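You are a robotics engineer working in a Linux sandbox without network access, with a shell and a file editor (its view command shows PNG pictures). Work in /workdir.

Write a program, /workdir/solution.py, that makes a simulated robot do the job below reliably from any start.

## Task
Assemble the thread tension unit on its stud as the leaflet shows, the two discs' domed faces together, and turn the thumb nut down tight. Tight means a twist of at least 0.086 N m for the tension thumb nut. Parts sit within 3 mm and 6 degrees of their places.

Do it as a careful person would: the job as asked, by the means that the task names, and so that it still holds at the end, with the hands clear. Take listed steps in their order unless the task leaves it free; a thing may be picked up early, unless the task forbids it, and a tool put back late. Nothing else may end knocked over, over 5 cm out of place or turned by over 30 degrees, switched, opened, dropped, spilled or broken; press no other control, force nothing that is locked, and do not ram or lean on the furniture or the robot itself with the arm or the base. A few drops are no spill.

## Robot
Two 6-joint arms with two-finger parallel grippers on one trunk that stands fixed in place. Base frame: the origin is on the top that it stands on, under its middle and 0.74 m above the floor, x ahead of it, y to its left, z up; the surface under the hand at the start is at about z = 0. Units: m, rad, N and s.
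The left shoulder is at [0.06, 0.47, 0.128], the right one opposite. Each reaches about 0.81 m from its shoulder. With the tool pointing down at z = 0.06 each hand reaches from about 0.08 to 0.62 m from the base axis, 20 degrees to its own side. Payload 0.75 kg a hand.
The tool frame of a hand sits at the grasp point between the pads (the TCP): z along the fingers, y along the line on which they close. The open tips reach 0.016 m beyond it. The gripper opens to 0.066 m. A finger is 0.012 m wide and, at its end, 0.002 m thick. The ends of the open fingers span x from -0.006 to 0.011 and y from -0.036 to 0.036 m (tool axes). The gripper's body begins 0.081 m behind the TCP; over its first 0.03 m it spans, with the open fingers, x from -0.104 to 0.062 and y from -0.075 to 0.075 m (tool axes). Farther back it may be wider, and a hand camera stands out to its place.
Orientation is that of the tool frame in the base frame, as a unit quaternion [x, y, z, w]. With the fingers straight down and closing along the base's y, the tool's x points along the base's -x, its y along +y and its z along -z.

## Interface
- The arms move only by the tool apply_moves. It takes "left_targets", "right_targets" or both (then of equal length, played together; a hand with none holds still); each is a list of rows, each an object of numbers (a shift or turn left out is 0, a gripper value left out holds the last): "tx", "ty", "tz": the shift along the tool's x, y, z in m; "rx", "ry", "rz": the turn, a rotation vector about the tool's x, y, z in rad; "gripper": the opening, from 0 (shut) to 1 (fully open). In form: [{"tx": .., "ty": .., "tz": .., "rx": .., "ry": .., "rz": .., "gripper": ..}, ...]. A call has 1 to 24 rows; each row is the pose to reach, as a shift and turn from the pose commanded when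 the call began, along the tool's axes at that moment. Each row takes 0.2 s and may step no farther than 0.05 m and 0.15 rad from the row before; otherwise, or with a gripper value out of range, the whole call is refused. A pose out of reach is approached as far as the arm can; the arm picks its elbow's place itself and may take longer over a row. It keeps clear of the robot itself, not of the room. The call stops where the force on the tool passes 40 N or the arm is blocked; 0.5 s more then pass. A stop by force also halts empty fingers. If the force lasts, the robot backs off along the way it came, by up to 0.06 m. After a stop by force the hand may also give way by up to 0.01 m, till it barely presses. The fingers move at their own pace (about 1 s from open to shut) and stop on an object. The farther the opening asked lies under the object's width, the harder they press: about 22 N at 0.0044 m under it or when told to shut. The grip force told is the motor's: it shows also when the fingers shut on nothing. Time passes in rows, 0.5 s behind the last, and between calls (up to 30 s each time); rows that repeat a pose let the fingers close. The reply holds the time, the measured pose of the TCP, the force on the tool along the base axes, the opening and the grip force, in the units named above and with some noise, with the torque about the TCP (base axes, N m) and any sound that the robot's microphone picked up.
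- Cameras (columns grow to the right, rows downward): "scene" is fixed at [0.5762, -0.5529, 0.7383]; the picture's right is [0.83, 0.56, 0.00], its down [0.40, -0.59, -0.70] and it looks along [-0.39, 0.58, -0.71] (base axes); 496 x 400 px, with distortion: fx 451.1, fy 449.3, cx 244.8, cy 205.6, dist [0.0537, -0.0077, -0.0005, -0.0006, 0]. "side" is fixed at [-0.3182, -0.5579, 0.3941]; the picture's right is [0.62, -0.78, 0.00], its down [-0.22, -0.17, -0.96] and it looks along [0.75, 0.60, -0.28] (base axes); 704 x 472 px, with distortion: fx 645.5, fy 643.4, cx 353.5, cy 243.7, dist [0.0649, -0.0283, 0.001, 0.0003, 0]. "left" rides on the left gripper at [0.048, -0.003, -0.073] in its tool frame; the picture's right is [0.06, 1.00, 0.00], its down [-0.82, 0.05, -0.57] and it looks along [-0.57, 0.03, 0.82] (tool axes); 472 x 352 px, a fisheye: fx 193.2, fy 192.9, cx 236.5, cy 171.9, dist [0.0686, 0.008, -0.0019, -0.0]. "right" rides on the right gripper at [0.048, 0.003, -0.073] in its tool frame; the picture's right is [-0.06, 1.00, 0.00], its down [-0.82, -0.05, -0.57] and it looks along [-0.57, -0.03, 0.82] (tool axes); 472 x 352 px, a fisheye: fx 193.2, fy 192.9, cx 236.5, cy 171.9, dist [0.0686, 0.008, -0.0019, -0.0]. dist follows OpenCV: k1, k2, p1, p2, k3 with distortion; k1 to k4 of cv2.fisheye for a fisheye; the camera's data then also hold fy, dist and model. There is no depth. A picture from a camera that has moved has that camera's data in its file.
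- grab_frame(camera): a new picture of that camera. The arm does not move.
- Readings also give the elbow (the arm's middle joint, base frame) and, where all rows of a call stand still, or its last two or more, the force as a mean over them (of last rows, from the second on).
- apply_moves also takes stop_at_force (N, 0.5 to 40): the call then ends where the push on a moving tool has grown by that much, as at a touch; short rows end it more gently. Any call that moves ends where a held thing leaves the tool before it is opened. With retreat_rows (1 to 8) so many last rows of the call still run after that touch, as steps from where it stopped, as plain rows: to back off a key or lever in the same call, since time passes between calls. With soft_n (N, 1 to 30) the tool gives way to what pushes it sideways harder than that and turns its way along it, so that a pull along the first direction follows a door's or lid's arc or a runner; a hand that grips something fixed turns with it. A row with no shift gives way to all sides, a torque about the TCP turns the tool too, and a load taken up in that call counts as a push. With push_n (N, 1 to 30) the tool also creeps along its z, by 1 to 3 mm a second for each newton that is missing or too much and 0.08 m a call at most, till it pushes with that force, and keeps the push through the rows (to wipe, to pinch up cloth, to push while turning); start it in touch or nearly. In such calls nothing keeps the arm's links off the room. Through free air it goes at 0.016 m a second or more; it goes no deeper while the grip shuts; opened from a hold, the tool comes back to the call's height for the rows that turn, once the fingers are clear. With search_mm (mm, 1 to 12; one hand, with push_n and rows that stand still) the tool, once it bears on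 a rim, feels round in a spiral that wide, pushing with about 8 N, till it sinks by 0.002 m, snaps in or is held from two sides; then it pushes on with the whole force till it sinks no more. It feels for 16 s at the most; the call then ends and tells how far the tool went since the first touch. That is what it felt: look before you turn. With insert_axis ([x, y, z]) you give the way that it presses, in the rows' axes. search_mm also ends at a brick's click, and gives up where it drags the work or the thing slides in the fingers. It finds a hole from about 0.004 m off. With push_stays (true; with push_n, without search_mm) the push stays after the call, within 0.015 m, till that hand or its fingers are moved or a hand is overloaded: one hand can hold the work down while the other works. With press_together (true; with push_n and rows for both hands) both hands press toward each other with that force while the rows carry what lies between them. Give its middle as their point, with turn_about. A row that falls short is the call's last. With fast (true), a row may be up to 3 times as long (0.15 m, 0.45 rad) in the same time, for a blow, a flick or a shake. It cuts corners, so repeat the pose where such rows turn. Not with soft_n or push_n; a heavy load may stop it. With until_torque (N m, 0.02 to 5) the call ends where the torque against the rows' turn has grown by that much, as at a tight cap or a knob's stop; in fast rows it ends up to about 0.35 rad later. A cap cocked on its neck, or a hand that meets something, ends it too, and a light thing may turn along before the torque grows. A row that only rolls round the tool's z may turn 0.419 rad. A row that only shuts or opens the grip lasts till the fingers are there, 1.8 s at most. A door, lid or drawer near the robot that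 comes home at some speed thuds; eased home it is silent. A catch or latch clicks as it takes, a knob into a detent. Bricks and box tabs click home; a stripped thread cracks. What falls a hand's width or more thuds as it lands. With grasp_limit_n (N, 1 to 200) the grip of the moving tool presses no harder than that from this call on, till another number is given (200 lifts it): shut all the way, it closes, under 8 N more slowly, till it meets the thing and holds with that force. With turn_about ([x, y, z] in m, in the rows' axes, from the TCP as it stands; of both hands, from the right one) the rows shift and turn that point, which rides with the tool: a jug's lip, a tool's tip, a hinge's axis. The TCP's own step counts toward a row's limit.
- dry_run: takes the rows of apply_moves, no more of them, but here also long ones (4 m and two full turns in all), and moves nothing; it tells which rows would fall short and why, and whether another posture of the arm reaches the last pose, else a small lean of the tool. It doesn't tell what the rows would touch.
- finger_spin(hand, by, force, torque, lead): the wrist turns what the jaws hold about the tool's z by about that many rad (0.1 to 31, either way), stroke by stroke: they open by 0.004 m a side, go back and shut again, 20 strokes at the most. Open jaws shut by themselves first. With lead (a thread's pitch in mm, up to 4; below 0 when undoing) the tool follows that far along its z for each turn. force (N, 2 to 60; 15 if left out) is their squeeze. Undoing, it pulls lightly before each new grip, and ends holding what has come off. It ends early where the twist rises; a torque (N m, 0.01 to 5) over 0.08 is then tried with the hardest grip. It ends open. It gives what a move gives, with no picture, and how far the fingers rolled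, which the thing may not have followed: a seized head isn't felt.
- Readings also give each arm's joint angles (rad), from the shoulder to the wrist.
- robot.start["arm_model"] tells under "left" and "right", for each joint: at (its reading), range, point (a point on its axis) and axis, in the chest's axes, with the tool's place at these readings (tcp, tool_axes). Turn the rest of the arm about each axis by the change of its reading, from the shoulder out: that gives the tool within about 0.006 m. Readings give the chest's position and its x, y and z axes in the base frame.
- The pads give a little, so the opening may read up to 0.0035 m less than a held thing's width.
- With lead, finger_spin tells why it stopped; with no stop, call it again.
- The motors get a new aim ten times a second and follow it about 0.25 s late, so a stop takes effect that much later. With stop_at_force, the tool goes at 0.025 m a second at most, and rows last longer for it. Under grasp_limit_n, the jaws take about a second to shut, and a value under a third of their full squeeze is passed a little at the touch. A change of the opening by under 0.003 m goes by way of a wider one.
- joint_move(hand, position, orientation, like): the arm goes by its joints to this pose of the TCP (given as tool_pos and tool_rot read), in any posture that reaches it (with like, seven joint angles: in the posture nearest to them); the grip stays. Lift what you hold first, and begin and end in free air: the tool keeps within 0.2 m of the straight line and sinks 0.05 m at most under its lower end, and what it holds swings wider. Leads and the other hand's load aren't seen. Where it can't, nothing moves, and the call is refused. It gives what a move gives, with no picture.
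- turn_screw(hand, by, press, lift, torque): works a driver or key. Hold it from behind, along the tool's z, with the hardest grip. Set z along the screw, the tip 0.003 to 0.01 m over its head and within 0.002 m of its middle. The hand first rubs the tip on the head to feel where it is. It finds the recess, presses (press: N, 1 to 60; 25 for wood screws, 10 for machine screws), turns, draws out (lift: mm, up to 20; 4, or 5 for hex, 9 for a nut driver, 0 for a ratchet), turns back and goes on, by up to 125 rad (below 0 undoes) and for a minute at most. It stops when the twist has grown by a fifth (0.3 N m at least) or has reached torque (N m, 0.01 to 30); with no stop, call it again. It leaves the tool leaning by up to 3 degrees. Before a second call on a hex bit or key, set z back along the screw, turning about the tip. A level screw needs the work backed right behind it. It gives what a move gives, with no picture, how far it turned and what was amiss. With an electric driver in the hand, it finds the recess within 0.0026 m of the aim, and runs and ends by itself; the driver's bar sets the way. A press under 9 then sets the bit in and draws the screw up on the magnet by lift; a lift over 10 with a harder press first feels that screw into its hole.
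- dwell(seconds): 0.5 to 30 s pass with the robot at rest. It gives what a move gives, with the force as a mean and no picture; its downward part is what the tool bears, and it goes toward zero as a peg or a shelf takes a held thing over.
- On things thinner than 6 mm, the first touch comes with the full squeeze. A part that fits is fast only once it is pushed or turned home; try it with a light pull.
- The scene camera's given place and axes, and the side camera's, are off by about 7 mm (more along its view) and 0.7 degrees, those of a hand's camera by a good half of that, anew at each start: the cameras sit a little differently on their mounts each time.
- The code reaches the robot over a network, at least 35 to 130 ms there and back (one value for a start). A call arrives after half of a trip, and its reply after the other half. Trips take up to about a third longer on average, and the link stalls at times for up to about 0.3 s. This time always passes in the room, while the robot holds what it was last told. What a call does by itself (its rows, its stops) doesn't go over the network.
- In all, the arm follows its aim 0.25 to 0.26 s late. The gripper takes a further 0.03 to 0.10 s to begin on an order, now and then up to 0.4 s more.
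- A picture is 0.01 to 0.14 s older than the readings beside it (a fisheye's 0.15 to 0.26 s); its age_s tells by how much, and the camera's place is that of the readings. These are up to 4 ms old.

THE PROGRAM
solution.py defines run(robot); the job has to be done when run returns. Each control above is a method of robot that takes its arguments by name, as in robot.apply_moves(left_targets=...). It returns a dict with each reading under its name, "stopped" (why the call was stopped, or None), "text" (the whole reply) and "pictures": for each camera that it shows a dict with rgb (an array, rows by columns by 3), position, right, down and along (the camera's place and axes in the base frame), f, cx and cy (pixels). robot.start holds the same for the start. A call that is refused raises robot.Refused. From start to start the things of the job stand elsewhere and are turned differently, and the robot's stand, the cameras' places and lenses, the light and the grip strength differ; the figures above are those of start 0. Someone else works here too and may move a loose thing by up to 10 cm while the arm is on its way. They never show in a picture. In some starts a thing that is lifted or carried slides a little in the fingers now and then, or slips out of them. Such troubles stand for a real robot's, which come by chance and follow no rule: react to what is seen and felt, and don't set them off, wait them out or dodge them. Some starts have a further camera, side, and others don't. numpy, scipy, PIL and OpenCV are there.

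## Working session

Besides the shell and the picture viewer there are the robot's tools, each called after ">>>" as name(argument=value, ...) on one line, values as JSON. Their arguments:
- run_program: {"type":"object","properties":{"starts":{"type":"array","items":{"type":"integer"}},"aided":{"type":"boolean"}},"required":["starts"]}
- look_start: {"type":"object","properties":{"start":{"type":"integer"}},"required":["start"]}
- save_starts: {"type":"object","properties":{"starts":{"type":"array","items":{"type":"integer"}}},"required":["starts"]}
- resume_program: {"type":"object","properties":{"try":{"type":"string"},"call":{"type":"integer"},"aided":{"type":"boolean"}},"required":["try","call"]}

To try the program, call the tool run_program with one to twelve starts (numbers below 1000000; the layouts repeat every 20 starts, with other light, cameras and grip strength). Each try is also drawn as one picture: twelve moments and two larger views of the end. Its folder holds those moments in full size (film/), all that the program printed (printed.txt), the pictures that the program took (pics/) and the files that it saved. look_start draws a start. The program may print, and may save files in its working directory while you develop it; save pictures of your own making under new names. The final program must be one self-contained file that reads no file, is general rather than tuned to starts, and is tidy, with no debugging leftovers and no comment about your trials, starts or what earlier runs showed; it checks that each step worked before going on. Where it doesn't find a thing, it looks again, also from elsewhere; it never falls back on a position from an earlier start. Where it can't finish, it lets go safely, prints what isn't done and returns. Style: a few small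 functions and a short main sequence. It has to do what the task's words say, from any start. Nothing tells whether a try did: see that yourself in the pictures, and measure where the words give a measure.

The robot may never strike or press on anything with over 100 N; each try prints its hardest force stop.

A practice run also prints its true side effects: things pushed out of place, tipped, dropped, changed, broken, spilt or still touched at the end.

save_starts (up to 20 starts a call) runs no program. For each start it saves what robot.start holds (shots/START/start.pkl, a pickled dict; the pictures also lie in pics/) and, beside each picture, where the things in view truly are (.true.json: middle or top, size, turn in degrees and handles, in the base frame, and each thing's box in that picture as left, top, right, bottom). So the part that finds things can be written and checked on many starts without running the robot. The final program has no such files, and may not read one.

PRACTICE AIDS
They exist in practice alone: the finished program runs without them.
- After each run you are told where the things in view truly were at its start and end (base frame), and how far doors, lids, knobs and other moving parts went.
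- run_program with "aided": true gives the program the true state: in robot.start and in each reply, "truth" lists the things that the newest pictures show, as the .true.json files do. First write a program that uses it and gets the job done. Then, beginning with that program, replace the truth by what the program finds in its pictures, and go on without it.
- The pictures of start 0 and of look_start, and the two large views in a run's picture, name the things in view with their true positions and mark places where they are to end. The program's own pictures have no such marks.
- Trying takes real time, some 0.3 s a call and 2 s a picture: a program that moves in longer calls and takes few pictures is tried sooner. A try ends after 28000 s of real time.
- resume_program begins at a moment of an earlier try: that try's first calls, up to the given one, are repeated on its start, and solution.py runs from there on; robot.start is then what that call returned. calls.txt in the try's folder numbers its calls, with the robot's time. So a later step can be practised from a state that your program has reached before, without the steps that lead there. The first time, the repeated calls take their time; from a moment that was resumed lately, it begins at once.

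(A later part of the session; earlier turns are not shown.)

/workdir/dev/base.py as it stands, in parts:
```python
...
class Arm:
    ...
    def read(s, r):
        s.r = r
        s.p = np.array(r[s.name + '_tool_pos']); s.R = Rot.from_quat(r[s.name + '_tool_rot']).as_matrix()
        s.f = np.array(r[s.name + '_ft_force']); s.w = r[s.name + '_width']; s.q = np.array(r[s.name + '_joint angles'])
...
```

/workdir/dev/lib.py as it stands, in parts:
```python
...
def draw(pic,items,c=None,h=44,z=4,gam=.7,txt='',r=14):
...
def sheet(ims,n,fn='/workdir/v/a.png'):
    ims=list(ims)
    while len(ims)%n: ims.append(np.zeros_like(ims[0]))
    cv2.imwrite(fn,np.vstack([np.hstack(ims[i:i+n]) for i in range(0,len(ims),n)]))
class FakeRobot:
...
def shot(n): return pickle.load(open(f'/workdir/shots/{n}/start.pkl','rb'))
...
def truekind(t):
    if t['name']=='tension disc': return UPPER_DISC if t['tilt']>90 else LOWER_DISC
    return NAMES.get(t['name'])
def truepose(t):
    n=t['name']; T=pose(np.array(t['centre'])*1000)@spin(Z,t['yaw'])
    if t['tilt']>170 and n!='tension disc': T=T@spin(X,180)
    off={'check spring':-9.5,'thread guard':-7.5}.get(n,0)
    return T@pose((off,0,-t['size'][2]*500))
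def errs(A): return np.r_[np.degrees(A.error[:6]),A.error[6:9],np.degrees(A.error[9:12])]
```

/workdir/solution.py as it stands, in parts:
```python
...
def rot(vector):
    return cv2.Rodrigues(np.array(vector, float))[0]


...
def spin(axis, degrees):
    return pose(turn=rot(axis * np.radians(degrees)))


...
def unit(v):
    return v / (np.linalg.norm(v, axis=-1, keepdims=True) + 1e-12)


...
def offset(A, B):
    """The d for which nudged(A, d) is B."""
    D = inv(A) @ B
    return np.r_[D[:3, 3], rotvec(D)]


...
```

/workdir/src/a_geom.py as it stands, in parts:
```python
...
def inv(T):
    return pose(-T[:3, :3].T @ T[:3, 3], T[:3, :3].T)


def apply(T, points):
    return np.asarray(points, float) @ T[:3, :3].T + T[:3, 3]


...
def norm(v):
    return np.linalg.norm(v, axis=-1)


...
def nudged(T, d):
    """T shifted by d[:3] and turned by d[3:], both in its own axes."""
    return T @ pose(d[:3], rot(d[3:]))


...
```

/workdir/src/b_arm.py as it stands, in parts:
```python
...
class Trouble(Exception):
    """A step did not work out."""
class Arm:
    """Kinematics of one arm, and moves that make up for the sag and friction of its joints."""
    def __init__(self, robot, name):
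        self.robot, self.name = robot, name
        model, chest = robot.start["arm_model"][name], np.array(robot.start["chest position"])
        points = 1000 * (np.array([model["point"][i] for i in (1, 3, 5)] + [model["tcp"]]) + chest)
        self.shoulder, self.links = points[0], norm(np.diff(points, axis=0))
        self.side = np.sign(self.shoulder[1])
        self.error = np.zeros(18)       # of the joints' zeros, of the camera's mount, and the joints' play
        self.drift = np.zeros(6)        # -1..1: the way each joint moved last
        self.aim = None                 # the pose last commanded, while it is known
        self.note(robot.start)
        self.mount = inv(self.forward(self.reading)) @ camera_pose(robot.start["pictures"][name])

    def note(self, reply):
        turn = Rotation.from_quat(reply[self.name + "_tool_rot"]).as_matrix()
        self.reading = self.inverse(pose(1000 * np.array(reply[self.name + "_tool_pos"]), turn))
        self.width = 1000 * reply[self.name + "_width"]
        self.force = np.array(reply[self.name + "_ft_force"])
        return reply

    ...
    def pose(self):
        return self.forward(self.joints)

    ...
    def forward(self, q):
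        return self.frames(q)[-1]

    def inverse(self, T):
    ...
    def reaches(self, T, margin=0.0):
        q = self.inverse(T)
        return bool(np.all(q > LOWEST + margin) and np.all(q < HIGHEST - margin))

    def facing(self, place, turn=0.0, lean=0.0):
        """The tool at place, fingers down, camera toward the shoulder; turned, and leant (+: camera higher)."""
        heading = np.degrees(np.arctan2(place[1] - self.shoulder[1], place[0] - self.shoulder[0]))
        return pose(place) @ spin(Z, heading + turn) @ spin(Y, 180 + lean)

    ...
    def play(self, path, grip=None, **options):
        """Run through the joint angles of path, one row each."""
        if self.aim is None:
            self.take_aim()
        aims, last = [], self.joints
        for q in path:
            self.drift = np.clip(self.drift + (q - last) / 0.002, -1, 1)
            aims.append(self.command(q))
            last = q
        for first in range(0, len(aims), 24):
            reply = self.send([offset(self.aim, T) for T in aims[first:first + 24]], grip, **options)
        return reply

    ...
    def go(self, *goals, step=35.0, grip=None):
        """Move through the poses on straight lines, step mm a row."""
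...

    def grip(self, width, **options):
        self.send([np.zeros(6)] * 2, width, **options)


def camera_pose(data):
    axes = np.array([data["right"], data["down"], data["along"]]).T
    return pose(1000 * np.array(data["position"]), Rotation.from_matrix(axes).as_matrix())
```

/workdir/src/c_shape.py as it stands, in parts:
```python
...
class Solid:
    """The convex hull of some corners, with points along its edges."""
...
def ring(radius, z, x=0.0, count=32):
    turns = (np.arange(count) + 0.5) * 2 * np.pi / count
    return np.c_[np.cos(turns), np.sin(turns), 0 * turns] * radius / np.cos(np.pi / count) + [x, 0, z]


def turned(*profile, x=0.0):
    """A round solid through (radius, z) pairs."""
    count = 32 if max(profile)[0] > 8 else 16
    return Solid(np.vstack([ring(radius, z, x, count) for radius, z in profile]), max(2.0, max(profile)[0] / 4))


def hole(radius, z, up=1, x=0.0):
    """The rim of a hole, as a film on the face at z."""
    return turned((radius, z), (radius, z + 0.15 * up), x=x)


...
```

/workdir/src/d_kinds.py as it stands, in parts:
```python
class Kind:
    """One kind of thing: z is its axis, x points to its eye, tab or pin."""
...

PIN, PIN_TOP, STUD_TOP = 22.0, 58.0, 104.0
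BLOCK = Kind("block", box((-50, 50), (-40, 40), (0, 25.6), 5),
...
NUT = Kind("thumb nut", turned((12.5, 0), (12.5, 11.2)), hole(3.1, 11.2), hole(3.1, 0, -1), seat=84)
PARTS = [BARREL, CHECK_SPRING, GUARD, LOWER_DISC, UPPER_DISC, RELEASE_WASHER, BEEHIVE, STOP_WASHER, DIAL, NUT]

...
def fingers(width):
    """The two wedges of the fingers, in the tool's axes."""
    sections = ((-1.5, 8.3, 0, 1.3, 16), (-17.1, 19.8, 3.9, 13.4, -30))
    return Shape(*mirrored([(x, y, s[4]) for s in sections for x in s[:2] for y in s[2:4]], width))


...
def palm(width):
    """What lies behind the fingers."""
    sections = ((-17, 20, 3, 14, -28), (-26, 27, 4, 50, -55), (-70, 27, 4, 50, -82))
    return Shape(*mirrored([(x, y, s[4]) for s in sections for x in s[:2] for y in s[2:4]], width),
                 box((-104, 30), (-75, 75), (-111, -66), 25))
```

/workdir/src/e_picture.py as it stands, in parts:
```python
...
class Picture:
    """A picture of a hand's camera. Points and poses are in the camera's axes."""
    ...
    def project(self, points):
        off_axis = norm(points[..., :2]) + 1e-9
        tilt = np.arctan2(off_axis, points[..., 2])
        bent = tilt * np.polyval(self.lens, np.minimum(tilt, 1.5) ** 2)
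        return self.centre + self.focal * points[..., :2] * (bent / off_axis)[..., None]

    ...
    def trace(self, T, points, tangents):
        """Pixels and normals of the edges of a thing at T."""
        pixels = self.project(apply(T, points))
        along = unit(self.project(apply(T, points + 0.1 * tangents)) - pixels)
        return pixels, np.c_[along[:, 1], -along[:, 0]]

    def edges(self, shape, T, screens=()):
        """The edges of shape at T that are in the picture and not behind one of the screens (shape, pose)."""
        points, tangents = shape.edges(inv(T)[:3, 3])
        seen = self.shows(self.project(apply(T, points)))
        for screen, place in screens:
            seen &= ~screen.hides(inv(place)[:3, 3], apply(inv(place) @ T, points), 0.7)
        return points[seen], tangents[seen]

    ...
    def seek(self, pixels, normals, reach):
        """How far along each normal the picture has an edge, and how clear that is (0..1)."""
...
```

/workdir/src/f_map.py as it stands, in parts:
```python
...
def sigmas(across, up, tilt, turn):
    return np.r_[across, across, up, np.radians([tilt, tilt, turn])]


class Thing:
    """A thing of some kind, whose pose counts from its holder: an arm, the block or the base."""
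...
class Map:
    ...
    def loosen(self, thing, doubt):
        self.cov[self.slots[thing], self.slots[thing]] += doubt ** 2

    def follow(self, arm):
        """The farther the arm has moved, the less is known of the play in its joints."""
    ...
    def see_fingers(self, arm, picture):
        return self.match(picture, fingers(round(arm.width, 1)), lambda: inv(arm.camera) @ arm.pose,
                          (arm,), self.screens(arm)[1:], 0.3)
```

View /workdir/v/a.png

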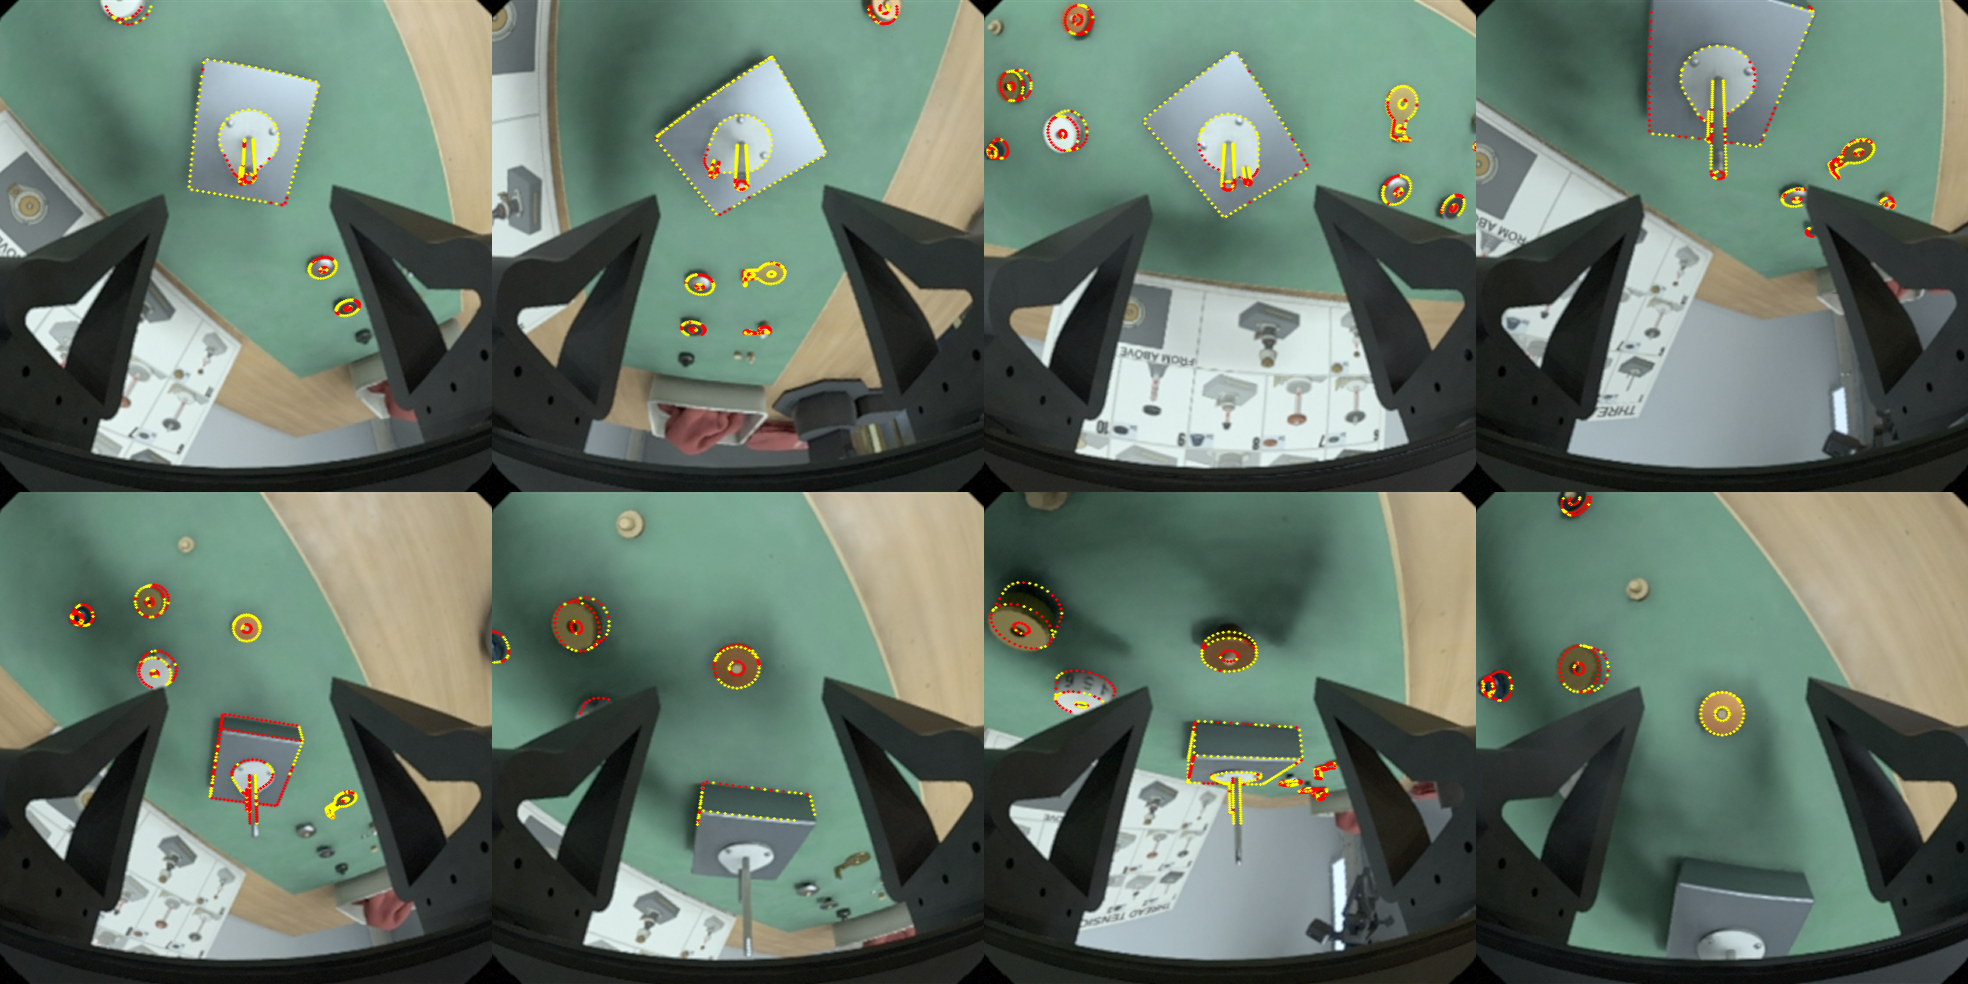

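```bash
cd /workdir; cat > dev/v3.py <<'E'
exec(open('/workdir/dev/lib.py').read())
l9=pickle.load(open('runs/009_start0/log.pkl','rb')); l5=pickle.load(open('runs/005_start0/log.pkl','rb'))
ims=[draw(Picture(l9[6]['pic']),[],c=np.array([236,100.]),h=100,z=3.2),draw(Picture(l5[20]['pic']),[],c=np.array([240,75.]),h=80,z=4),draw(Picture(l5[44]['pic']),[],c=np.array([236,95.]),h=100,z=3.2),
draw(Picture(l5[10]['pic']),[],c=np.array([200,200.]),h=80,z=4),draw(Picture(l5[22]['pic']),[],c=np.array([236,270.]),h=64,z=5),draw(Picture(l5[23]['pic']),[],c=np.array([236,205.]),h=64,z=5)]
sheet(ims,3)
E
python3 dev/v3.py
```

```text
(no output)
```

View /workdir/v/a.png

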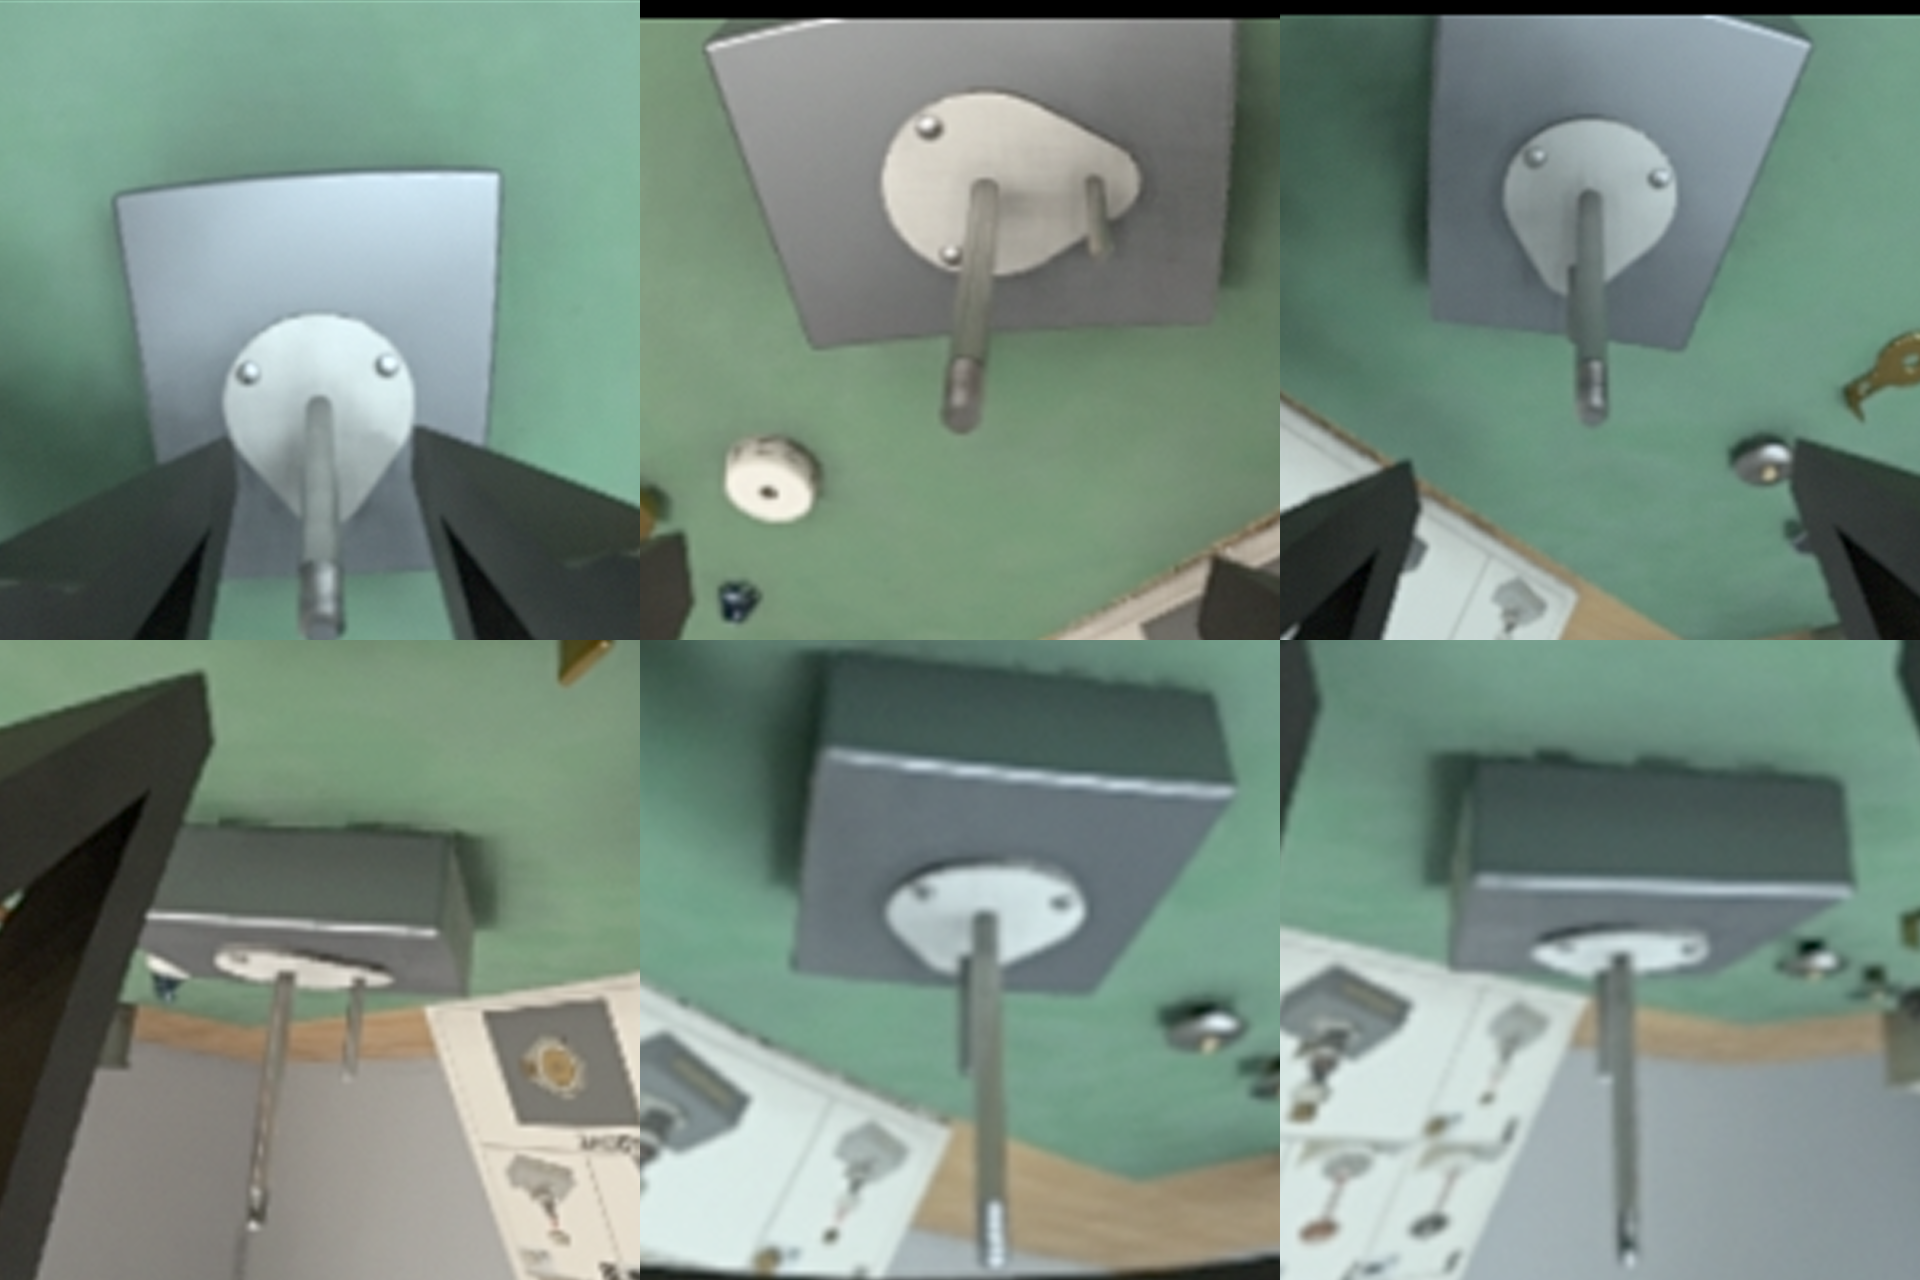

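```bash
cd /workdir; cat > dev/kinds.tpl <<'E'
PIN, PIN_TOP, STUD_TOP = «pinx», «pinh», «sh»
BLOCK = Kind("block", box((-«bx», «bx»), (-«by», «by»), (0, «bh»), 5),
             Solid([p for z in («bh», «ph») for p in (*ring(«pr», z), *ring(«pr2», z, «px»))], 5),
             turned((«sr», «ph»), («sr», STUD_TOP)), turned((«pinr», «ph»), («pinr», PIN_TOP), x=PIN))
BARREL = Kind("spring barrel", turned((«bar_r», 0), («bar_r», «bar_h»)), turned((«bar_n», «bar_h»), («bar_n», «bar_H»)),
              hole(«bar_b», «bar_H»), hole(«bar_b», 0, -1), seat=30)
CHECK_SPRING = Kind("check spring", turned((«cs_r», 0), («cs_r», «cs_h»)), hole(«cs_i», «cs_h»),
                    turned((«cs_e», «cs_z» - 0.4), («cs_e», «cs_z»), x=«cs_x»), hole(«cs_ei», «cs_z», x=«cs_x»),
                    box((6.5, 18.6), (-0.7, 0.7), («cs_z» - 0.4, «cs_z»)), seat=40)
GUARD = Kind("thread guard", turned((«g_r», 0), («g_r», «g_t»)), box((10, 29), (-«g_w», «g_w»), (0, «g_t»)),
             box((«g_x0», «g_x»), (-«g_w», «g_w»), (0, «g_h»)), hole(«g_b», «g_t»), hole(«g_pb», «g_t», x=«g_px»), seat=48)
LOWER_DISC = Kind("lower disc", turned((«d_r», 0), («d_r», «d_t»), (11, «d_m»), (5, «d_h»)), hole(«d_b», «d_h»), seat=49.5)
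UPPER_DISC = Kind("upper disc", turned((5, 0), (11, 1), («u_r», «u_h» - 0.5), («u_r», «u_h»)), hole(«u_b», «u_h»), seat=53)
RELEASE_WASHER = Kind("release washer", turned((«rw_r», «rw_0»), («rw_r», «rw_h»)), hole(«rw_b», «rw_h»), seat=57)
BEEHIVE = Kind("beehive spring", turned((«bh_r», «bh_0»), («bh_r1», «bh_h»)), hole(«bh_b», «bh_h»), seat=60)
STOP_WASHER = Kind("stop washer", turned((«sw_r», «sw_0»), («sw_r», «sw_h»)), hole(«sw_b», «sw_h»), seat=73)
DIAL = Kind("numbered dial", turned((«di_r», 0), («di_r1», «di_h»)), hole(«di_b», «di_h»), hole(«di_b», 0, -1), seat=77)
NUT = Kind("thumb nut", turned((«n_r», «n_0»), («n_r», «n_h»)), hole(«n_b», «n_h»), hole(«n_b», «n_0», -1), seat=89)
E
python3 - <<'E'
s=open('/workdir/src/d_kinds.py').read()
s=s.replace("box((-104, 30), (-75, 75), (-111, -66), 25)","box((-104, -15), (-75, 75), (-111, -66), 25)")
open('/workdir/src/d_kinds.py','w').write(s)
import json
json.dump(dict(pinx=22,pinh=58,sh=104,bx=49.5,by=39.5,bh=27,ph=30,pr=21.3,pr2=9,px=22,sr=3,pinr=1.9,bar_r=13,bar_h=9.5,bar_n=5.3,bar_H=17.5,bar_b=3.4,cs_r=7.2,cs_h=7.4,cs_i=5.5,cs_e=4.1,cs_z=7.5,cs_x=22.4,cs_ei=2.9,
g_r=14.8,g_t=1.5,g_w=5.9,g_x0=28.2,g_x=29.7,g_h=12.2,g_b=3.75,g_pb=2.8,g_px=21.8,d_r=15,d_t=.9,d_m=2.6,d_h=3.4,d_b=3.8,u_r=15,u_h=3.5,u_b=3.8,rw_r=10.7,rw_0=.2,rw_h=3.3,rw_b=3.5,bh_r=9.6,bh_0=.6,bh_r1=5.8,bh_h=12.5,bh_b=4.4,
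sw_r=8.9,sw_0=.2,sw_h=3.3,sw_b=3.5,di_r=17.4,di_r1=15,di_h=11.5,di_b=3.2,n_r=12.5,n_0=.3,n_h=12,n_b=3.1),open('/workdir/dev/dims.json','w'))
E
cat > dev/ba2.py <<'E'
"batch fit of arm errors, poses and dimensions.  usage: ba2.py log.pkl... ; logs need pic, arm, w, truth, optional cam (initial camera pose)"
exec(open('/workdir/dev/lib.py').read())
import re
from scipy.spatial import cKDTree
TPL=open('/workdir/dev/kinds.tpl').read(); D=json.load(open('/workdir/dev/dims.json')); names=list(D)
STM=[s for s in re.split(r'\n(?=\S)',TPL) if s]
def text(D,f='%.5f'): return re.sub('«(\w+)»',lambda m:f%D[m.group(1)],TPL)
def build(D,only=None):
    g=dict(globals()); out={}
    for k,s in enumerate(STM):
        if k==0 or only is None or f'«{only}»' in s or (k==1 and f'«{only}»' in STM[0]):
            exec(re.sub('«(\w+)»',lambda m:'%.6f'%D[m.group(1)],s),g)
            if k: kk=g[s.split(' ')[0]]; out[kk.name]=kk.shape
    return out
allpts=lambda sh:np.vstack([s.points for s in sh.solids])
def run(sets,its=(4,3,2,2,1.5,1.5,1.5,1.5)):
    "sets: list of dict(arms, obs=[(arm,reading,width,pic,[(key)])], objs={key:(kindname,T0,sig,holder)})"
    N=0; ix={}
    def slot(k,n):
        nonlocal N; ix[k]=np.arange(N,N+n); N+=n
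    for n in names: slot(n,1)
    for si,S in enumerate(sets):
        for a in S['arms']: slot((si,a),12)
        for k in S['objs']: slot((si,k),6)
        for j in range(len(S['obs'])): slot((si,j),6)
    x=np.zeros(N); sig=np.ones(N); mean=np.zeros(N)
    for n in names: x[ix[n]]=mean[ix[n]]=D[n]; sig[ix[n]]=.5
    for si,S in enumerate(sets):
        for a,A in S['arms'].items(): sig[ix[si,a]]=ARM_DOUBT; x[ix[si,a]]=A.error[:12]
        for k,o in S['objs'].items(): sig[ix[si,k]]=o[2]
        for j,ob in enumerate(S['obs']): sig[ix[si,j]]=PLAY; x[ix[si,j]]=ob.get('play',0)
    for it,L in enumerate(its):
        Dc={n:x[ix[n][0]] for n in names}; SH=build(Dc); DP={k:[] for k in SH}; TREE={k:cKDTree(allpts(s)) for k,s in SH.items()}
        if it>0:
          for n in names:
            for k,s in build({**Dc,n:Dc[n]+2e-3},n).items():
                P0=allpts(SH[k]); P1=allpts(s); d,j=cKDTree(P1).query(P0); DP[k].append((ix[n][0],(P1[j]-P0)*(d<.02)[:,None]/2e-3))
        H=np.diag(1/sig**2); b=(mean-x)/sig**2; st={}
        for si,S in enumerate(sets):
            for j,ob in enumerate(S['obs']):
                A=S['arms'][ob['arm']]; pic=ob['pic']; A.reading=ob['reading']; A.width=ob['w']; ia=np.r_[ix[si,ob['arm']],ix[si,j]]
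                cams=[]
                for e in np.r_[np.zeros((1,18)),np.eye(18)*1e-5]: A.error=x[ia]+e; cams.append((inv(A.camera),inv(A.camera)@A.pose))
                A.error=x[ia]; w=round(A.width)
                place=lambda k,c,e=0:c[1 if S['objs'][k][3] else 0]@nudged(S['objs'][k][1],x[ix[si,k]]+e)
                scr={k:(SH[S['objs'][k][0]],place(k,cams[0])) for k in ob['keys'] if S['objs'][k][3] or S['objs'][k][0]=='block' or k in ob.get('screens',())}
                for k in ['fingers']+list(ob['keys']):
                    if k=='fingers':
                        if not ob.get('fingers'): continue
                        sh=fingers(round(A.width,1)); C=cams[0][1]; screens=[(palm(w),C)]; Cs=[c[1] for c in cams[1:]]; idx=list(ia); kn=k
                    else:
                        kn=S['objs'][k][0]; sh=SH[kn]; C=place(k,cams[0])
                        if norm(C[:3,3])>260 or C[2,3]<20: continue
                        screens=[(fingers(w),cams[0][1]),(palm(w),cams[0][1])]+[v for kk,v in scr.items() if kk!=k]
                        Cs=[place(k,c) for c in cams[1:]]+[place(k,cams[0],e) for e in np.eye(6)*1e-5]; idx=list(ia)+list(ix[si,k])
                    P,Tn=pic.edges(sh,C,screens)
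                    if len(P)<10: continue
                    uv,n=pic.trace(C,P,Tn); d,c=pic.seek(uv,n,L); f=lambda C,P:((pic.project(apply(C,P))-uv)*n).sum(1)
                    J=[f(c_,P)/1e-5 for c_ in Cs]
                    if k!='fingers':
                        jj=TREE[kn].query(P)[1]
                        for i_,dp in DP[kn]: J.append(f(C,P+1e-4*dp[jj])/1e-4); idx.append(i_)
                    J=np.array(J).T; s=.22*L; wt=c/(1+(d/s)**2)/s**2/4*min(1,(110/norm(C[:3,3]))**2)
                    H[np.ix_(idx,idx)]+=J.T*wt@J; b[idx]+=J.T*wt@d; st.setdefault(kn,[]).append(np.mean(c*(abs(d)<.6)))
        x+=np.linalg.solve(H,b)*(1.5 if it>1 else 1)
        print(it,' '.join(f'{k[:7]} {np.mean(v):.2f}' for k,v in st.items()),flush=True)
    sd=np.sqrt(np.diag(np.linalg.inv(H)))
    print(' '.join(f'{n}={x[ix[n][0]]:.2f}' + ('?' if sd[ix[n][0]]>.25 else '') for n in names))
    for si,S in enumerate(sets):
        for a,A in S['arms'].items(): A.error=np.r_[x[ix[si,a]],np.zeros(6)]; print(a,errs(A))
        print('play rms',np.degrees(np.std([x[ix[si,j]] for j in range(len(S['obs']))],0)))
    return x,ix
def save(x,ix):
    Dn={n:round(float(x[ix[n][0]]),2) for n in names}; json.dump(Dn,open('/workdir/dev/dims.json','w'))
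    s=open('/workdir/src/d_kinds.py').read(); a=s.index('PIN, PIN_TOP'); b=s.index('PARTS = [')
    open('/workdir/src/d_kinds.py','w').write(s[:a]+text(Dn,'%.1f')+s[b:])
def set005():
    log=pickle.load(open('/workdir/runs/005_start0/log.pkl','rb')); st=shot(0); arms={a:Arm(FakeRobot(st),a) for a in ('left','right')}
    arms['left'].error[:12]=np.r_[np.radians([1.09,-.1,.04,-2.61,.32,-1.72]),-.68,1.69,3.78,np.radians([.04,-.06,.33])]
    arms['right'].error[:12]=np.r_[np.radians([0.092,-0.703+.22,0.953-.31,-0.028,-0.994,-1.238]),-0.215,1.46,-6.145,np.radians([0.114,0.353,0.191])]
    objs={truekind(t).name:(truekind(t).name,truepose(t),sigmas(.3,.02 if t['foot_top_z'][0]<.015 else .25,.03,.3),None) for l in log for t in l['truth'] if truekind(t)}
    for k,o in objs.items(): o[1][2,3]=12 if o[1][2,3]<15 else 21
    return dict(arms=arms,objs=objs,obs=[dict(arm=l['arm'],reading=arms[l['arm']].inverse(camera_pose(l['pic'])@inv(arms[l['arm']].mount)),w=66,pic=Picture(l['pic']),keys=list(objs),fingers=i%4==0) for i,l in enumerate(log)])
if __name__=='__main__':
    S=set005(); x,ix=run([S],(5,4,3,3,2,2,2,1.5,1.5,1.5,1.5,1.5)); save(x,ix)
    for k in S['objs']: print(k,x[ix[0,k]]*[1,1,1,57,57,57])
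E
time python3 dev/ba2.py 2>&1 | tail -28
```

```text
  exec(re.sub('«(\w+)»',lambda m:'%.6f'%D[m.group(1)],s),g)
0 fingers 0.41 spring  0.38 check s 0.39 upper d 0.42 thread  0.57 lower d 0.49 block 0.50 release 0.54 numbere 0.63 thumb n 0.36 beehive 0.44 stop wa 0.60
1 fingers 0.51 spring  0.57 check s 0.47 upper d 0.60 thread  0.68 lower d 0.57 block 0.57 release 0.69 numbere 0.75 thumb n 0.42 beehive 0.55 stop wa 0.68
2 fingers 0.69 spring  0.74 check s 0.57 upper d 0.71 thread  0.77 lower d 0.65 block 0.64 release 0.74 numbere 0.78 thumb n 0.54 beehive 0.61 stop wa 0.74
3 fingers 0.72 spring  0.80 check s 0.57 upper d 0.76 thread  0.78 lower d 0.66 block 0.68 release 0.76 numbere 0.78 thumb n 0.56 beehive 0.62 stop wa 0.76
4 fingers 0.73 spring  0.84 check s 0.64 upper d 0.87 thread  0.82 lower d 0.72 block 0.70 release 0.79 numbere 0.79 thumb n 0.63 beehive 0.65 stop wa 0.78
5 fingers 0.73 spring  0.84 check s 0.67 upper d 0.89 thread  0.83 lower d 0.73 block 0.71 release 0.79 numbere 0.80 thumb n 0.73 beehive 0.66 stop wa 0.79
6 fingers 0.73 spring  0.84 check s 0.68 upper d 0.90 thread  0.83 lower d 0.72 block 0.70 release 0.80 numbere 0.80 thumb n 0.77 beehive 0.66 stop wa 0.79
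7 fingers 0.73 spring  0.85 check s 0.71 upper d 0.90 thread  0.85 lower d 0.73 block 0.70 release 0.80 numbere 0.80 thumb n 0.78 beehive 0.66 stop wa 0.79
8 fingers 0.73 spring  0.85 check s 0.71 upper d 0.90 thread  0.85 lower d 0.74 block 0.71 release 0.80 numbere 0.80 thumb n 0.78 beehive 0.66 stop wa 0.79
9 fingers 0.73 spring  0.85 check s 0.71 upper d 0.91 thread  0.85 lower d 0.74 block 0.71 release 0.80 numbere 0.80 thumb n 0.78 beehive 0.66 stop wa 0.79
10 fingers 0.73 spring  0.85 check s 0.72 upper d 0.91 thread  0.85 lower d 0.74 block 0.71 release 0.80 numbere 0.79 thumb n 0.78 beehive 0.66 stop wa 0.79
11 fingers 0.73 spring  0.85 check s 0.72 upper d 0.91 thread  0.85 lower d 0.74 block 0.71 release 0.80 numbere 0.80 thumb n 0.78 beehive 0.66 stop wa 0.79
pinx=22.00 pinh=57.84? sh=103.44? bx=49.56 by=38.97 bh=26.11 ph=29.92 pr=21.09 pr2=9.03? px=21.98? sr=2.96 pinr=1.84 bar_r=12.86 bar_h=9.27 bar_n=4.99 bar_H=17.18 bar_b=3.38 cs_r=6.80 cs_h=6.65 cs_i=5.37 cs_e=4.04 cs_z=7.52 cs_x=22.50 cs_ei=3.00 g_r=14.70 g_t=1.80 g_w=5.87 g_x0=28.17 g_x=29.82 g_h=12.22 g_b=3.69 g_pb=2.73 g_px=21.81 d_r=14.94 d_t=0.69 d_m=2.68? d_h=3.21 d_b=3.89 u_r=14.97 u_h=3.73 u_b=3.79 rw_r=10.59 rw_0=-0.14 rw_h=3.54 rw_b=3.40 bh_r=9.59 bh_0=0.94 bh_r1=5.78 bh_h=12.54 bh_b=4.49 sw_r=8.83 sw_0=0.50? sw_h=3.37? sw_b=2.86 di_r=17.37 di_r1=14.92 di_h=11.35 di_b=3.18 n_r=11.34 n_0=-0.29 n_h=12.62 n_b=3.01
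left [ 1.07 -0.09  0.03 -2.6   0.33 -1.86 -0.58  1.48  4.05 -0.06 -0.16  0.55]
right [ 0.27 -0.38  0.58 -0.03 -0.88 -1.3  -1.14  2.02 -6.56  0.04  0.27  0.22]
play rms [0.02 0.02 0.02 0.06 0.06 0.05]
block [ 0.16  0.09 -0.   -0.01 -0.01 -0.12]
spring barrel [ 0.2  -0.15  0.    0.    0.    0.  ]
check spring [-0.05 -0.06 -0.12 -0.   -0.   -0.32]
thread guard [ 0.2  -0.09 -0.   -0.    0.    0.25]
lower disc [-0.1  -0.16  0.19 -0.   -0.   -0.  ]
upper disc [ 0.12 -0.2   0.06  0.    0.    0.  ]
release washer [ 0.18 -0.08 -0.03 -0.    0.    0.  ]
beehive spring [-0.15  0.35  0.   -0.   -0.    0.  ]
stop washer [-0.02  0.25  0.09  0.    0.   -0.  ]
numbered dial [-0.04  0.02  0.   -0.   -0.   -0.  ]
thumb nut [ 0.09 -0.01  0.   -0.    0.    0.  ]
real	1m10.127s
user	1m8.033s
sys	0m1.742s
```

```bash
cd /workdir; sed -i "s/'«(\\\\w+)»'/r'«(\\\\w+)»'/g" dev/ba2.py; python3 dev/r1.py | tail -33
```

```text
21 0.23s  release w 0.78 beehive s 0.59 numbered  0.67 thumb nut 0.86
22 0.29s  block 0.74 release w 0.84 beehive s 0.62 numbered  0.67 thumb nut 0.67
23 0.30s  block 0.72 release w 0.72 beehive s 0.62 numbered  0.77 thumb nut 0.83
24 0.29s  block 0.80 release w 0.93 beehive s 0.68 stop wash 0.94 numbered  0.00 thumb nut 0.66
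25 0.23s  release w 0.83 beehive s 0.57 numbered  0.83 thumb nut 0.91
26 0.25s  block 0.00 release w 0.93 beehive s 0.67 numbered  0.00 thumb nut 0.84
27 0.25s  block 0.67 beehive s 0.63 numbered  0.90 thumb nut 0.69
28 0.23s  block 0.00 release w 0.93 beehive s 0.49 numbered  0.00 thumb nut 0.85
29 0.21s  release w 0.00 beehive s 0.71 stop wash 0.93 thumb nut 0.64
30 0.27s  release w 0.00 beehive s 0.68 stop wash 0.75 numbered  0.88 thumb nut 0.53
31 0.31s  release w 0.00 beehive s 0.76 stop wash 0.77 numbered  0.82 thumb nut 0.61
32 0.33s  release w 0.00 beehive s 0.61 stop wash 0.89 numbered  0.74 thumb nut 0.48
33 0.36s  block 0.83 release w 0.93 beehive s 0.77 numbered  0.77 thumb nut 1.00
34 0.29s  block 0.79 release w 0.82 beehive s 0.60 numbered  0.83 thumb nut 0.98
35 0.25s  block 0.66 release w 0.73 beehive s 0.68 numbered  0.81
36 0.25s  block 0.84 release w 0.81 beehive s 0.78 numbered  0.72 thumb nut 0.86
37 0.33s  release w 0.77 beehive s 0.67 stop wash 0.48 numbered  0.80 thumb nut 0.86
38 0.33s  block 0.86 release w 0.92 beehive s 0.53 numbered  0.87 thumb nut 0.81
39 0.33s  block 0.78 release w 0.64 beehive s 0.70 numbered  0.90 thumb nut 0.79
40 0.29s  block 0.64 release w 0.00 beehive s 0.00 stop wash 0.78 numbered  0.89 thumb nut 1.00
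[ 1.07 -0.13  0.07 -2.58  0.25 -1.77 -0.64  1.85  3.66  0.13 -0.09  0.32]
[ 0.24 -0.45  0.59 -0.04 -0.87 -1.28 -1.12  1.93 -6.4   0.06  0.3   0.21]
block [ 0.29 -0.02  0.15 -0.01 -0.15 -0.04]
spring barrel [ 0.09 -0.47  0.26  0.    0.01  0.  ]
check spring [-0.03  0.23 -0.1  -0.    0.   -0.32]
thread guard [ 0.04 -0.31 -0.52 -0.03  0.04  0.17]
lower disc [ 0.04  0.06  0.09 -0.01 -0.   -0.  ]
upper disc [-0.13 -0.15  0.06  0.    0.   -0.01]
release washer [ 0.15  0.02  0.06 -0.01 -0.    0.  ]
beehive spring [-0.07  0.37  0.07  0.   -0.   -0.  ]
stop washer [ 0.02  0.39  0.12  0.    0.   -0.  ]
numbered dial [ 0.08  0.06  0.29 -0.   -0.01  0.  ]
thumb nut [ 0.12 -0.12 -0.21 -0.    0.01  0.  ]
```

```bash
cd /workdir; python3 - <<'E'
s=open('src/b_arm.py').read()
s=s.replace('''        aims, last = [], self.joints
        for q in path:
            self.drift = np.clip(self.drift + (q - last) / 0.002, -1, 1)
''','''        aims, last, self.drift = [], self.joints, np.zeros(6)
        for q in path:
            self.drift = np.clip(self.drift + (q - last) / 0.0007, -1, 1)
''')
s=s.replace('''    def grip(self''','''    def steer(self, held, goal):
        """Joint angles at which the wrist alone brings held (a pose in the tool's axes) over goal, turned like it."""
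        def miss(q):
            return offset(goal, self.forward(q) @ held)[[0, 1, 5]]
        q = self.joints
        slopes = np.array([miss(q + d) - miss(q) for d in 1e-4 * np.eye(6)[3:]]).T / 1e-4
        return q - np.r_[0, 0, 0, np.linalg.solve(slopes, miss(q))]

    def grip(self''')
open('src/b_arm.py','w').write(s)
E
cat > dev/exp_head.py <<'E'

import pickle,time
np.set_printoptions(precision=2, suppress=True, linewidth=170)
E
sed -n '/^NAMES=/,$p' dev/lib.py >> dev/exp_head.py
cat >> dev/exp_head.py <<'E'
LOG=[]
def dump():
    pickle.dump(LOG,open('log.pkl','wb'))
def record(job,arm,reply,tag,shares=None):
    LOG.append(dict(tag=tag,arm=arm.name,pic=reply['pictures'][arm.name],reading=arm.reading.copy(),w=arm.width,truth=reply.get('truth'),error=arm.error.copy(),cam=arm.camera,tool=arm.pose,shares=shares,
      things={t.kind.name:(t.pose,getattr(t.holder,'name',None) or (t.holder and 'block')) for t in job.map.things if t.rest is not None}))
def d6(d): return np.r_[d[:3],np.degrees(d[3:])]
E
cat > dev/e1.py <<'E'

class Job:
    def __init__(self, robot):
        self.robot=robot; self.arms=[Arm(robot,'left'),Arm(robot,'right')]
        self.block=Thing(BLOCK); self.parts=[Thing(k) for k in PARTS]
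        self.map=Map(self.arms,[self.block]+self.parts)
        for A in self.arms: self.map.see_fingers(A,Picture(robot.start['pictures'][A.name]))
        for t in robot.start['truth']:
            for th in self.map.things:
                if th.kind is truekind(t): self.map.put(th,truepose(t),sigmas(1,.3,.1,1))
    def look(self,A,tag=''):
        r=A.note(self.robot.grab_frame(camera=A.name)); pic=Picture(r['pictures'][A.name]); self.map.follow(A); sh={}
        for th in self.map.things:
            if th.rest is None or th.holder not in (None,A): continue
            C=inv(A.camera)@th.pose
            if norm(C[:3,3])<270 and C[2,3]>0: sh[th.kind.name]=round(float(self.map.see(A,pic,th)),2)
        record(self,A,r,tag,sh); self.truth=r['truth']; return sh
    def true(self,th):
        return [(t['centre'],t['yaw'],t['tilt']) for t in self.truth if truekind(t) is th.kind]
def upright(A,place,turn=0,lean=0):
    for out in range(0,50,4):
        T=A.facing(place,0,-out); T=T@spin(Z,turn)@spin(Y,lean)
        if A.reaches(T,.02): return T
    raise Trouble('no reach')
def raised(A,T,z):
    T=T.copy(); T[2,3]=z
    h=A.facing(T[:3,3])[:3,1]
    for out in range(0,50,3):
        U=pose(T[:3,3],rot(-h*np.radians(out))@T[:3,:3])
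        if A.reaches(U): return U
    raise Trouble('no reach')
def travel(A,goal,grip=None,z=160):
    A.go(raised(A,A.pose,max(z,A.pose[2,3])),raised(A,goal,max(z,goal[2,3])),goal,grip=grip)
def arrive(A,goal,tol=.8,n=4):
    for i in range(n):
        A.go(goal,step=10)
        if norm(A.pose[:3,3]-goal[:3,3])<tol: break
    print('   arrive',i+1,A.pose[:3,3]-goal[:3,3])
def up(T,z): return pose((0,0,z))@T
GRIP={BARREL:(0,2),CHECK_SPRING:(0,1),GUARD:(28.5,1.5),LOWER_DISC:(0,-4),UPPER_DISC:(0,-1.5),RELEASE_WASHER:(0,-2),BEEHIVE:(0,.7),STOP_WASHER:(0,-2),DIAL:(0,1),NUT:(0,3)}
def grasp(kind,turn):
    x,z=GRIP[kind]; return pose((x,0,z))@spin(Z,turn)@spin(Y,180)@pose((-3.4,0,-16))
def do_part(J,th):
    k=th.kind; A=min(J.arms,key=lambda A:norm(A.shoulder-th.place)); B=J.block
    print('==',k.name,A.name)
    opts=[]
    for t1 in ((0,180) if k.keyed else range(0,360,15)):
        for t2 in ((0,) if k.keyed else (0,180,25,-25,155,205)):
            G=grasp(k,t1); S=B.pose@pose((0,0,STUD_TOP+5))@(G if k.keyed else grasp(k,t2))
            if A.reaches(th.pose@G) and A.reaches(S): opts.append((abs(A.inverse(th.pose@G)[5])*.3+abs(A.inverse(S)[5])*.1+(k is GUARD and t1!=0)*9+(t2%180!=0),t1,t2))
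    _,t1,t2=min(opts); G=grasp(k,t1); wide=12 if k is GUARD else 2*k.radius
    travel(A,raised(A,th.pose@G,(th.pose@G)[2,3]+40),grip=wide+14); print(J.look(A,'over '+k.name))
    A.go(up(th.pose@G,8),step=15); arrive(A,th.pose@G); J.look(A,'at '+k.name)
    A.grip(0); print('   grip',A.width,A.force)
    J.map.put(th,th.pose,sigmas(1,1,3,4),A); before=inv(A.pose)@th.pose
    A.go(up(A.pose,20),step=6); print('   lifted',A.width,J.look(A,'lifted '+k.name).get(k.name),d6(offset(before,inv(A.pose)@th.pose)),J.true(th))
    def target(z):
        T=B.pose@pose((0,0,z))
        return T if k.keyed else T@grasp(k,t2)@inv(G)
    held=lambda:inv(A.pose)@th.pose
    travel(A,target(STUD_TOP+18)@inv(held())); J.map.loosen(th,sigmas(.5,.5,1,1)); print(J.look(A,'high '+k.name))
    arrive(A,target(STUD_TOP+4)@inv(held()),1.5,2)
    for i in range(3):
        s=J.look(A,'align '+k.name); e=d6(offset(target(STUD_TOP),th.pose)); print('   align',s.get(k.name),s.get('block'),e)
        if norm(e[:2])<.25 and i: break
        for j in range(4):
            A.play([A.steer(held(),target(0))]*2); e=d6(offset(target(STUD_TOP),th.pose)); print('      steer',e)
            if norm(e[:2])<.2: break
    for depth in (-3,-8):
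        q=A.joints; r=norm((th.place-A.shoulder)[:2]); dz=offset(target(STUD_TOP+depth),th.pose)[2]
        A.play([q+np.array([0,dz/r*f,0,0,0,0]) for f in (.2,.4,.6,.8,1,1)]); print('   sink',depth,d6(offset(target(STUD_TOP),th.pose)),A.force)
    J.map.loosen(th,sigmas(.5,1,3,1)); s=J.look(A,'sunk '+k.name); e=d6(offset(target(STUD_TOP),th.pose)); print('   sunk',s.get(k.name),e,J.true(th))
    if k is NUT: return A
    if k.keyed:
        arrive(A,target(PIN_TOP+4-(7 if k is CHECK_SPRING else 0))@inv(held()),1.5,2)
        s=J.look(A,'pin '+k.name); print('   pin',s.get(k.name),d6(offset(target(PIN_TOP),th.pose)))
        for j in range(3):
            A.play([A.steer(held(),target(0))]*2); e=d6(offset(target(PIN_TOP),th.pose)); print('      steer',e)
            if norm(e[:2])<.2 and abs(e[5])<.4: break
    A.go(target(k.seat+3)@inv(held()),step=4 if not k.keyed else 2); print('   down',d6(offset(target(k.seat),th.pose)),A.force)
    J.map.loosen(th,sigmas(.5,1,3,1)); s=J.look(A,'down '+k.name); print('   down',s.get(k.name),d6(offset(target(k.seat),th.pose)),J.true(th))
    A.grip(A.width+7); J.map.put(th,target(k.seat),sigmas(.5,2,1,2),B)
    A.go(up(A.pose,STUD_TOP+40-k.seat),step=15); J.look(A,'after '+k.name); print('   after',J.true(th),J.true(B))
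    return A
def park(A): travel(A,upright(A,(230,300*A.side,200)))
def run(robot):
    J=Job(robot); B=J.block
    try:
        for A in J.arms: park(A)
        for A in J.arms:
            for dx,turn,lean in ((0,0,0),(-60,70,0),(-60,-70,0),(-130,0,-20)):
                p=B.place+unit((B.place-A.shoulder)*[1,1,0])*dx; p[2]=165
                travel(A,upright(A,p,turn,lean)); print(J.look(A,'survey'))
            print(errs(A)); park(A)
        last=None
        for th in J.parts:
            A=min(J.arms,key=lambda A:norm(A.shoulder-th.place))
            if last not in (None,A): park(last)
            last=do_part(J,th)
        for i in range(5):
            r=A.note(robot.finger_spin(hand=A.name,by=25,force=15,torque=.12,lead=1.0)); print(r['text'][-500:]); A.aim=None
            J.look(A,'spin'); print(J.true(th))
            if 'twist' in r['text']: break
        A.go(up(A.pose,50)); J.look(A,'end')
    finally: dump()
E
cat > dev/mk.sh <<'E'
#!/bin/bash
cd /workdir; cat src/[a-y]*.py dev/exp_head.py "$@" > solution.py; python3 -m py_compile solution.py
E
chmod +x dev/mk.sh; dev/mk.sh dev/e1.py
```

```text
(no output)
```

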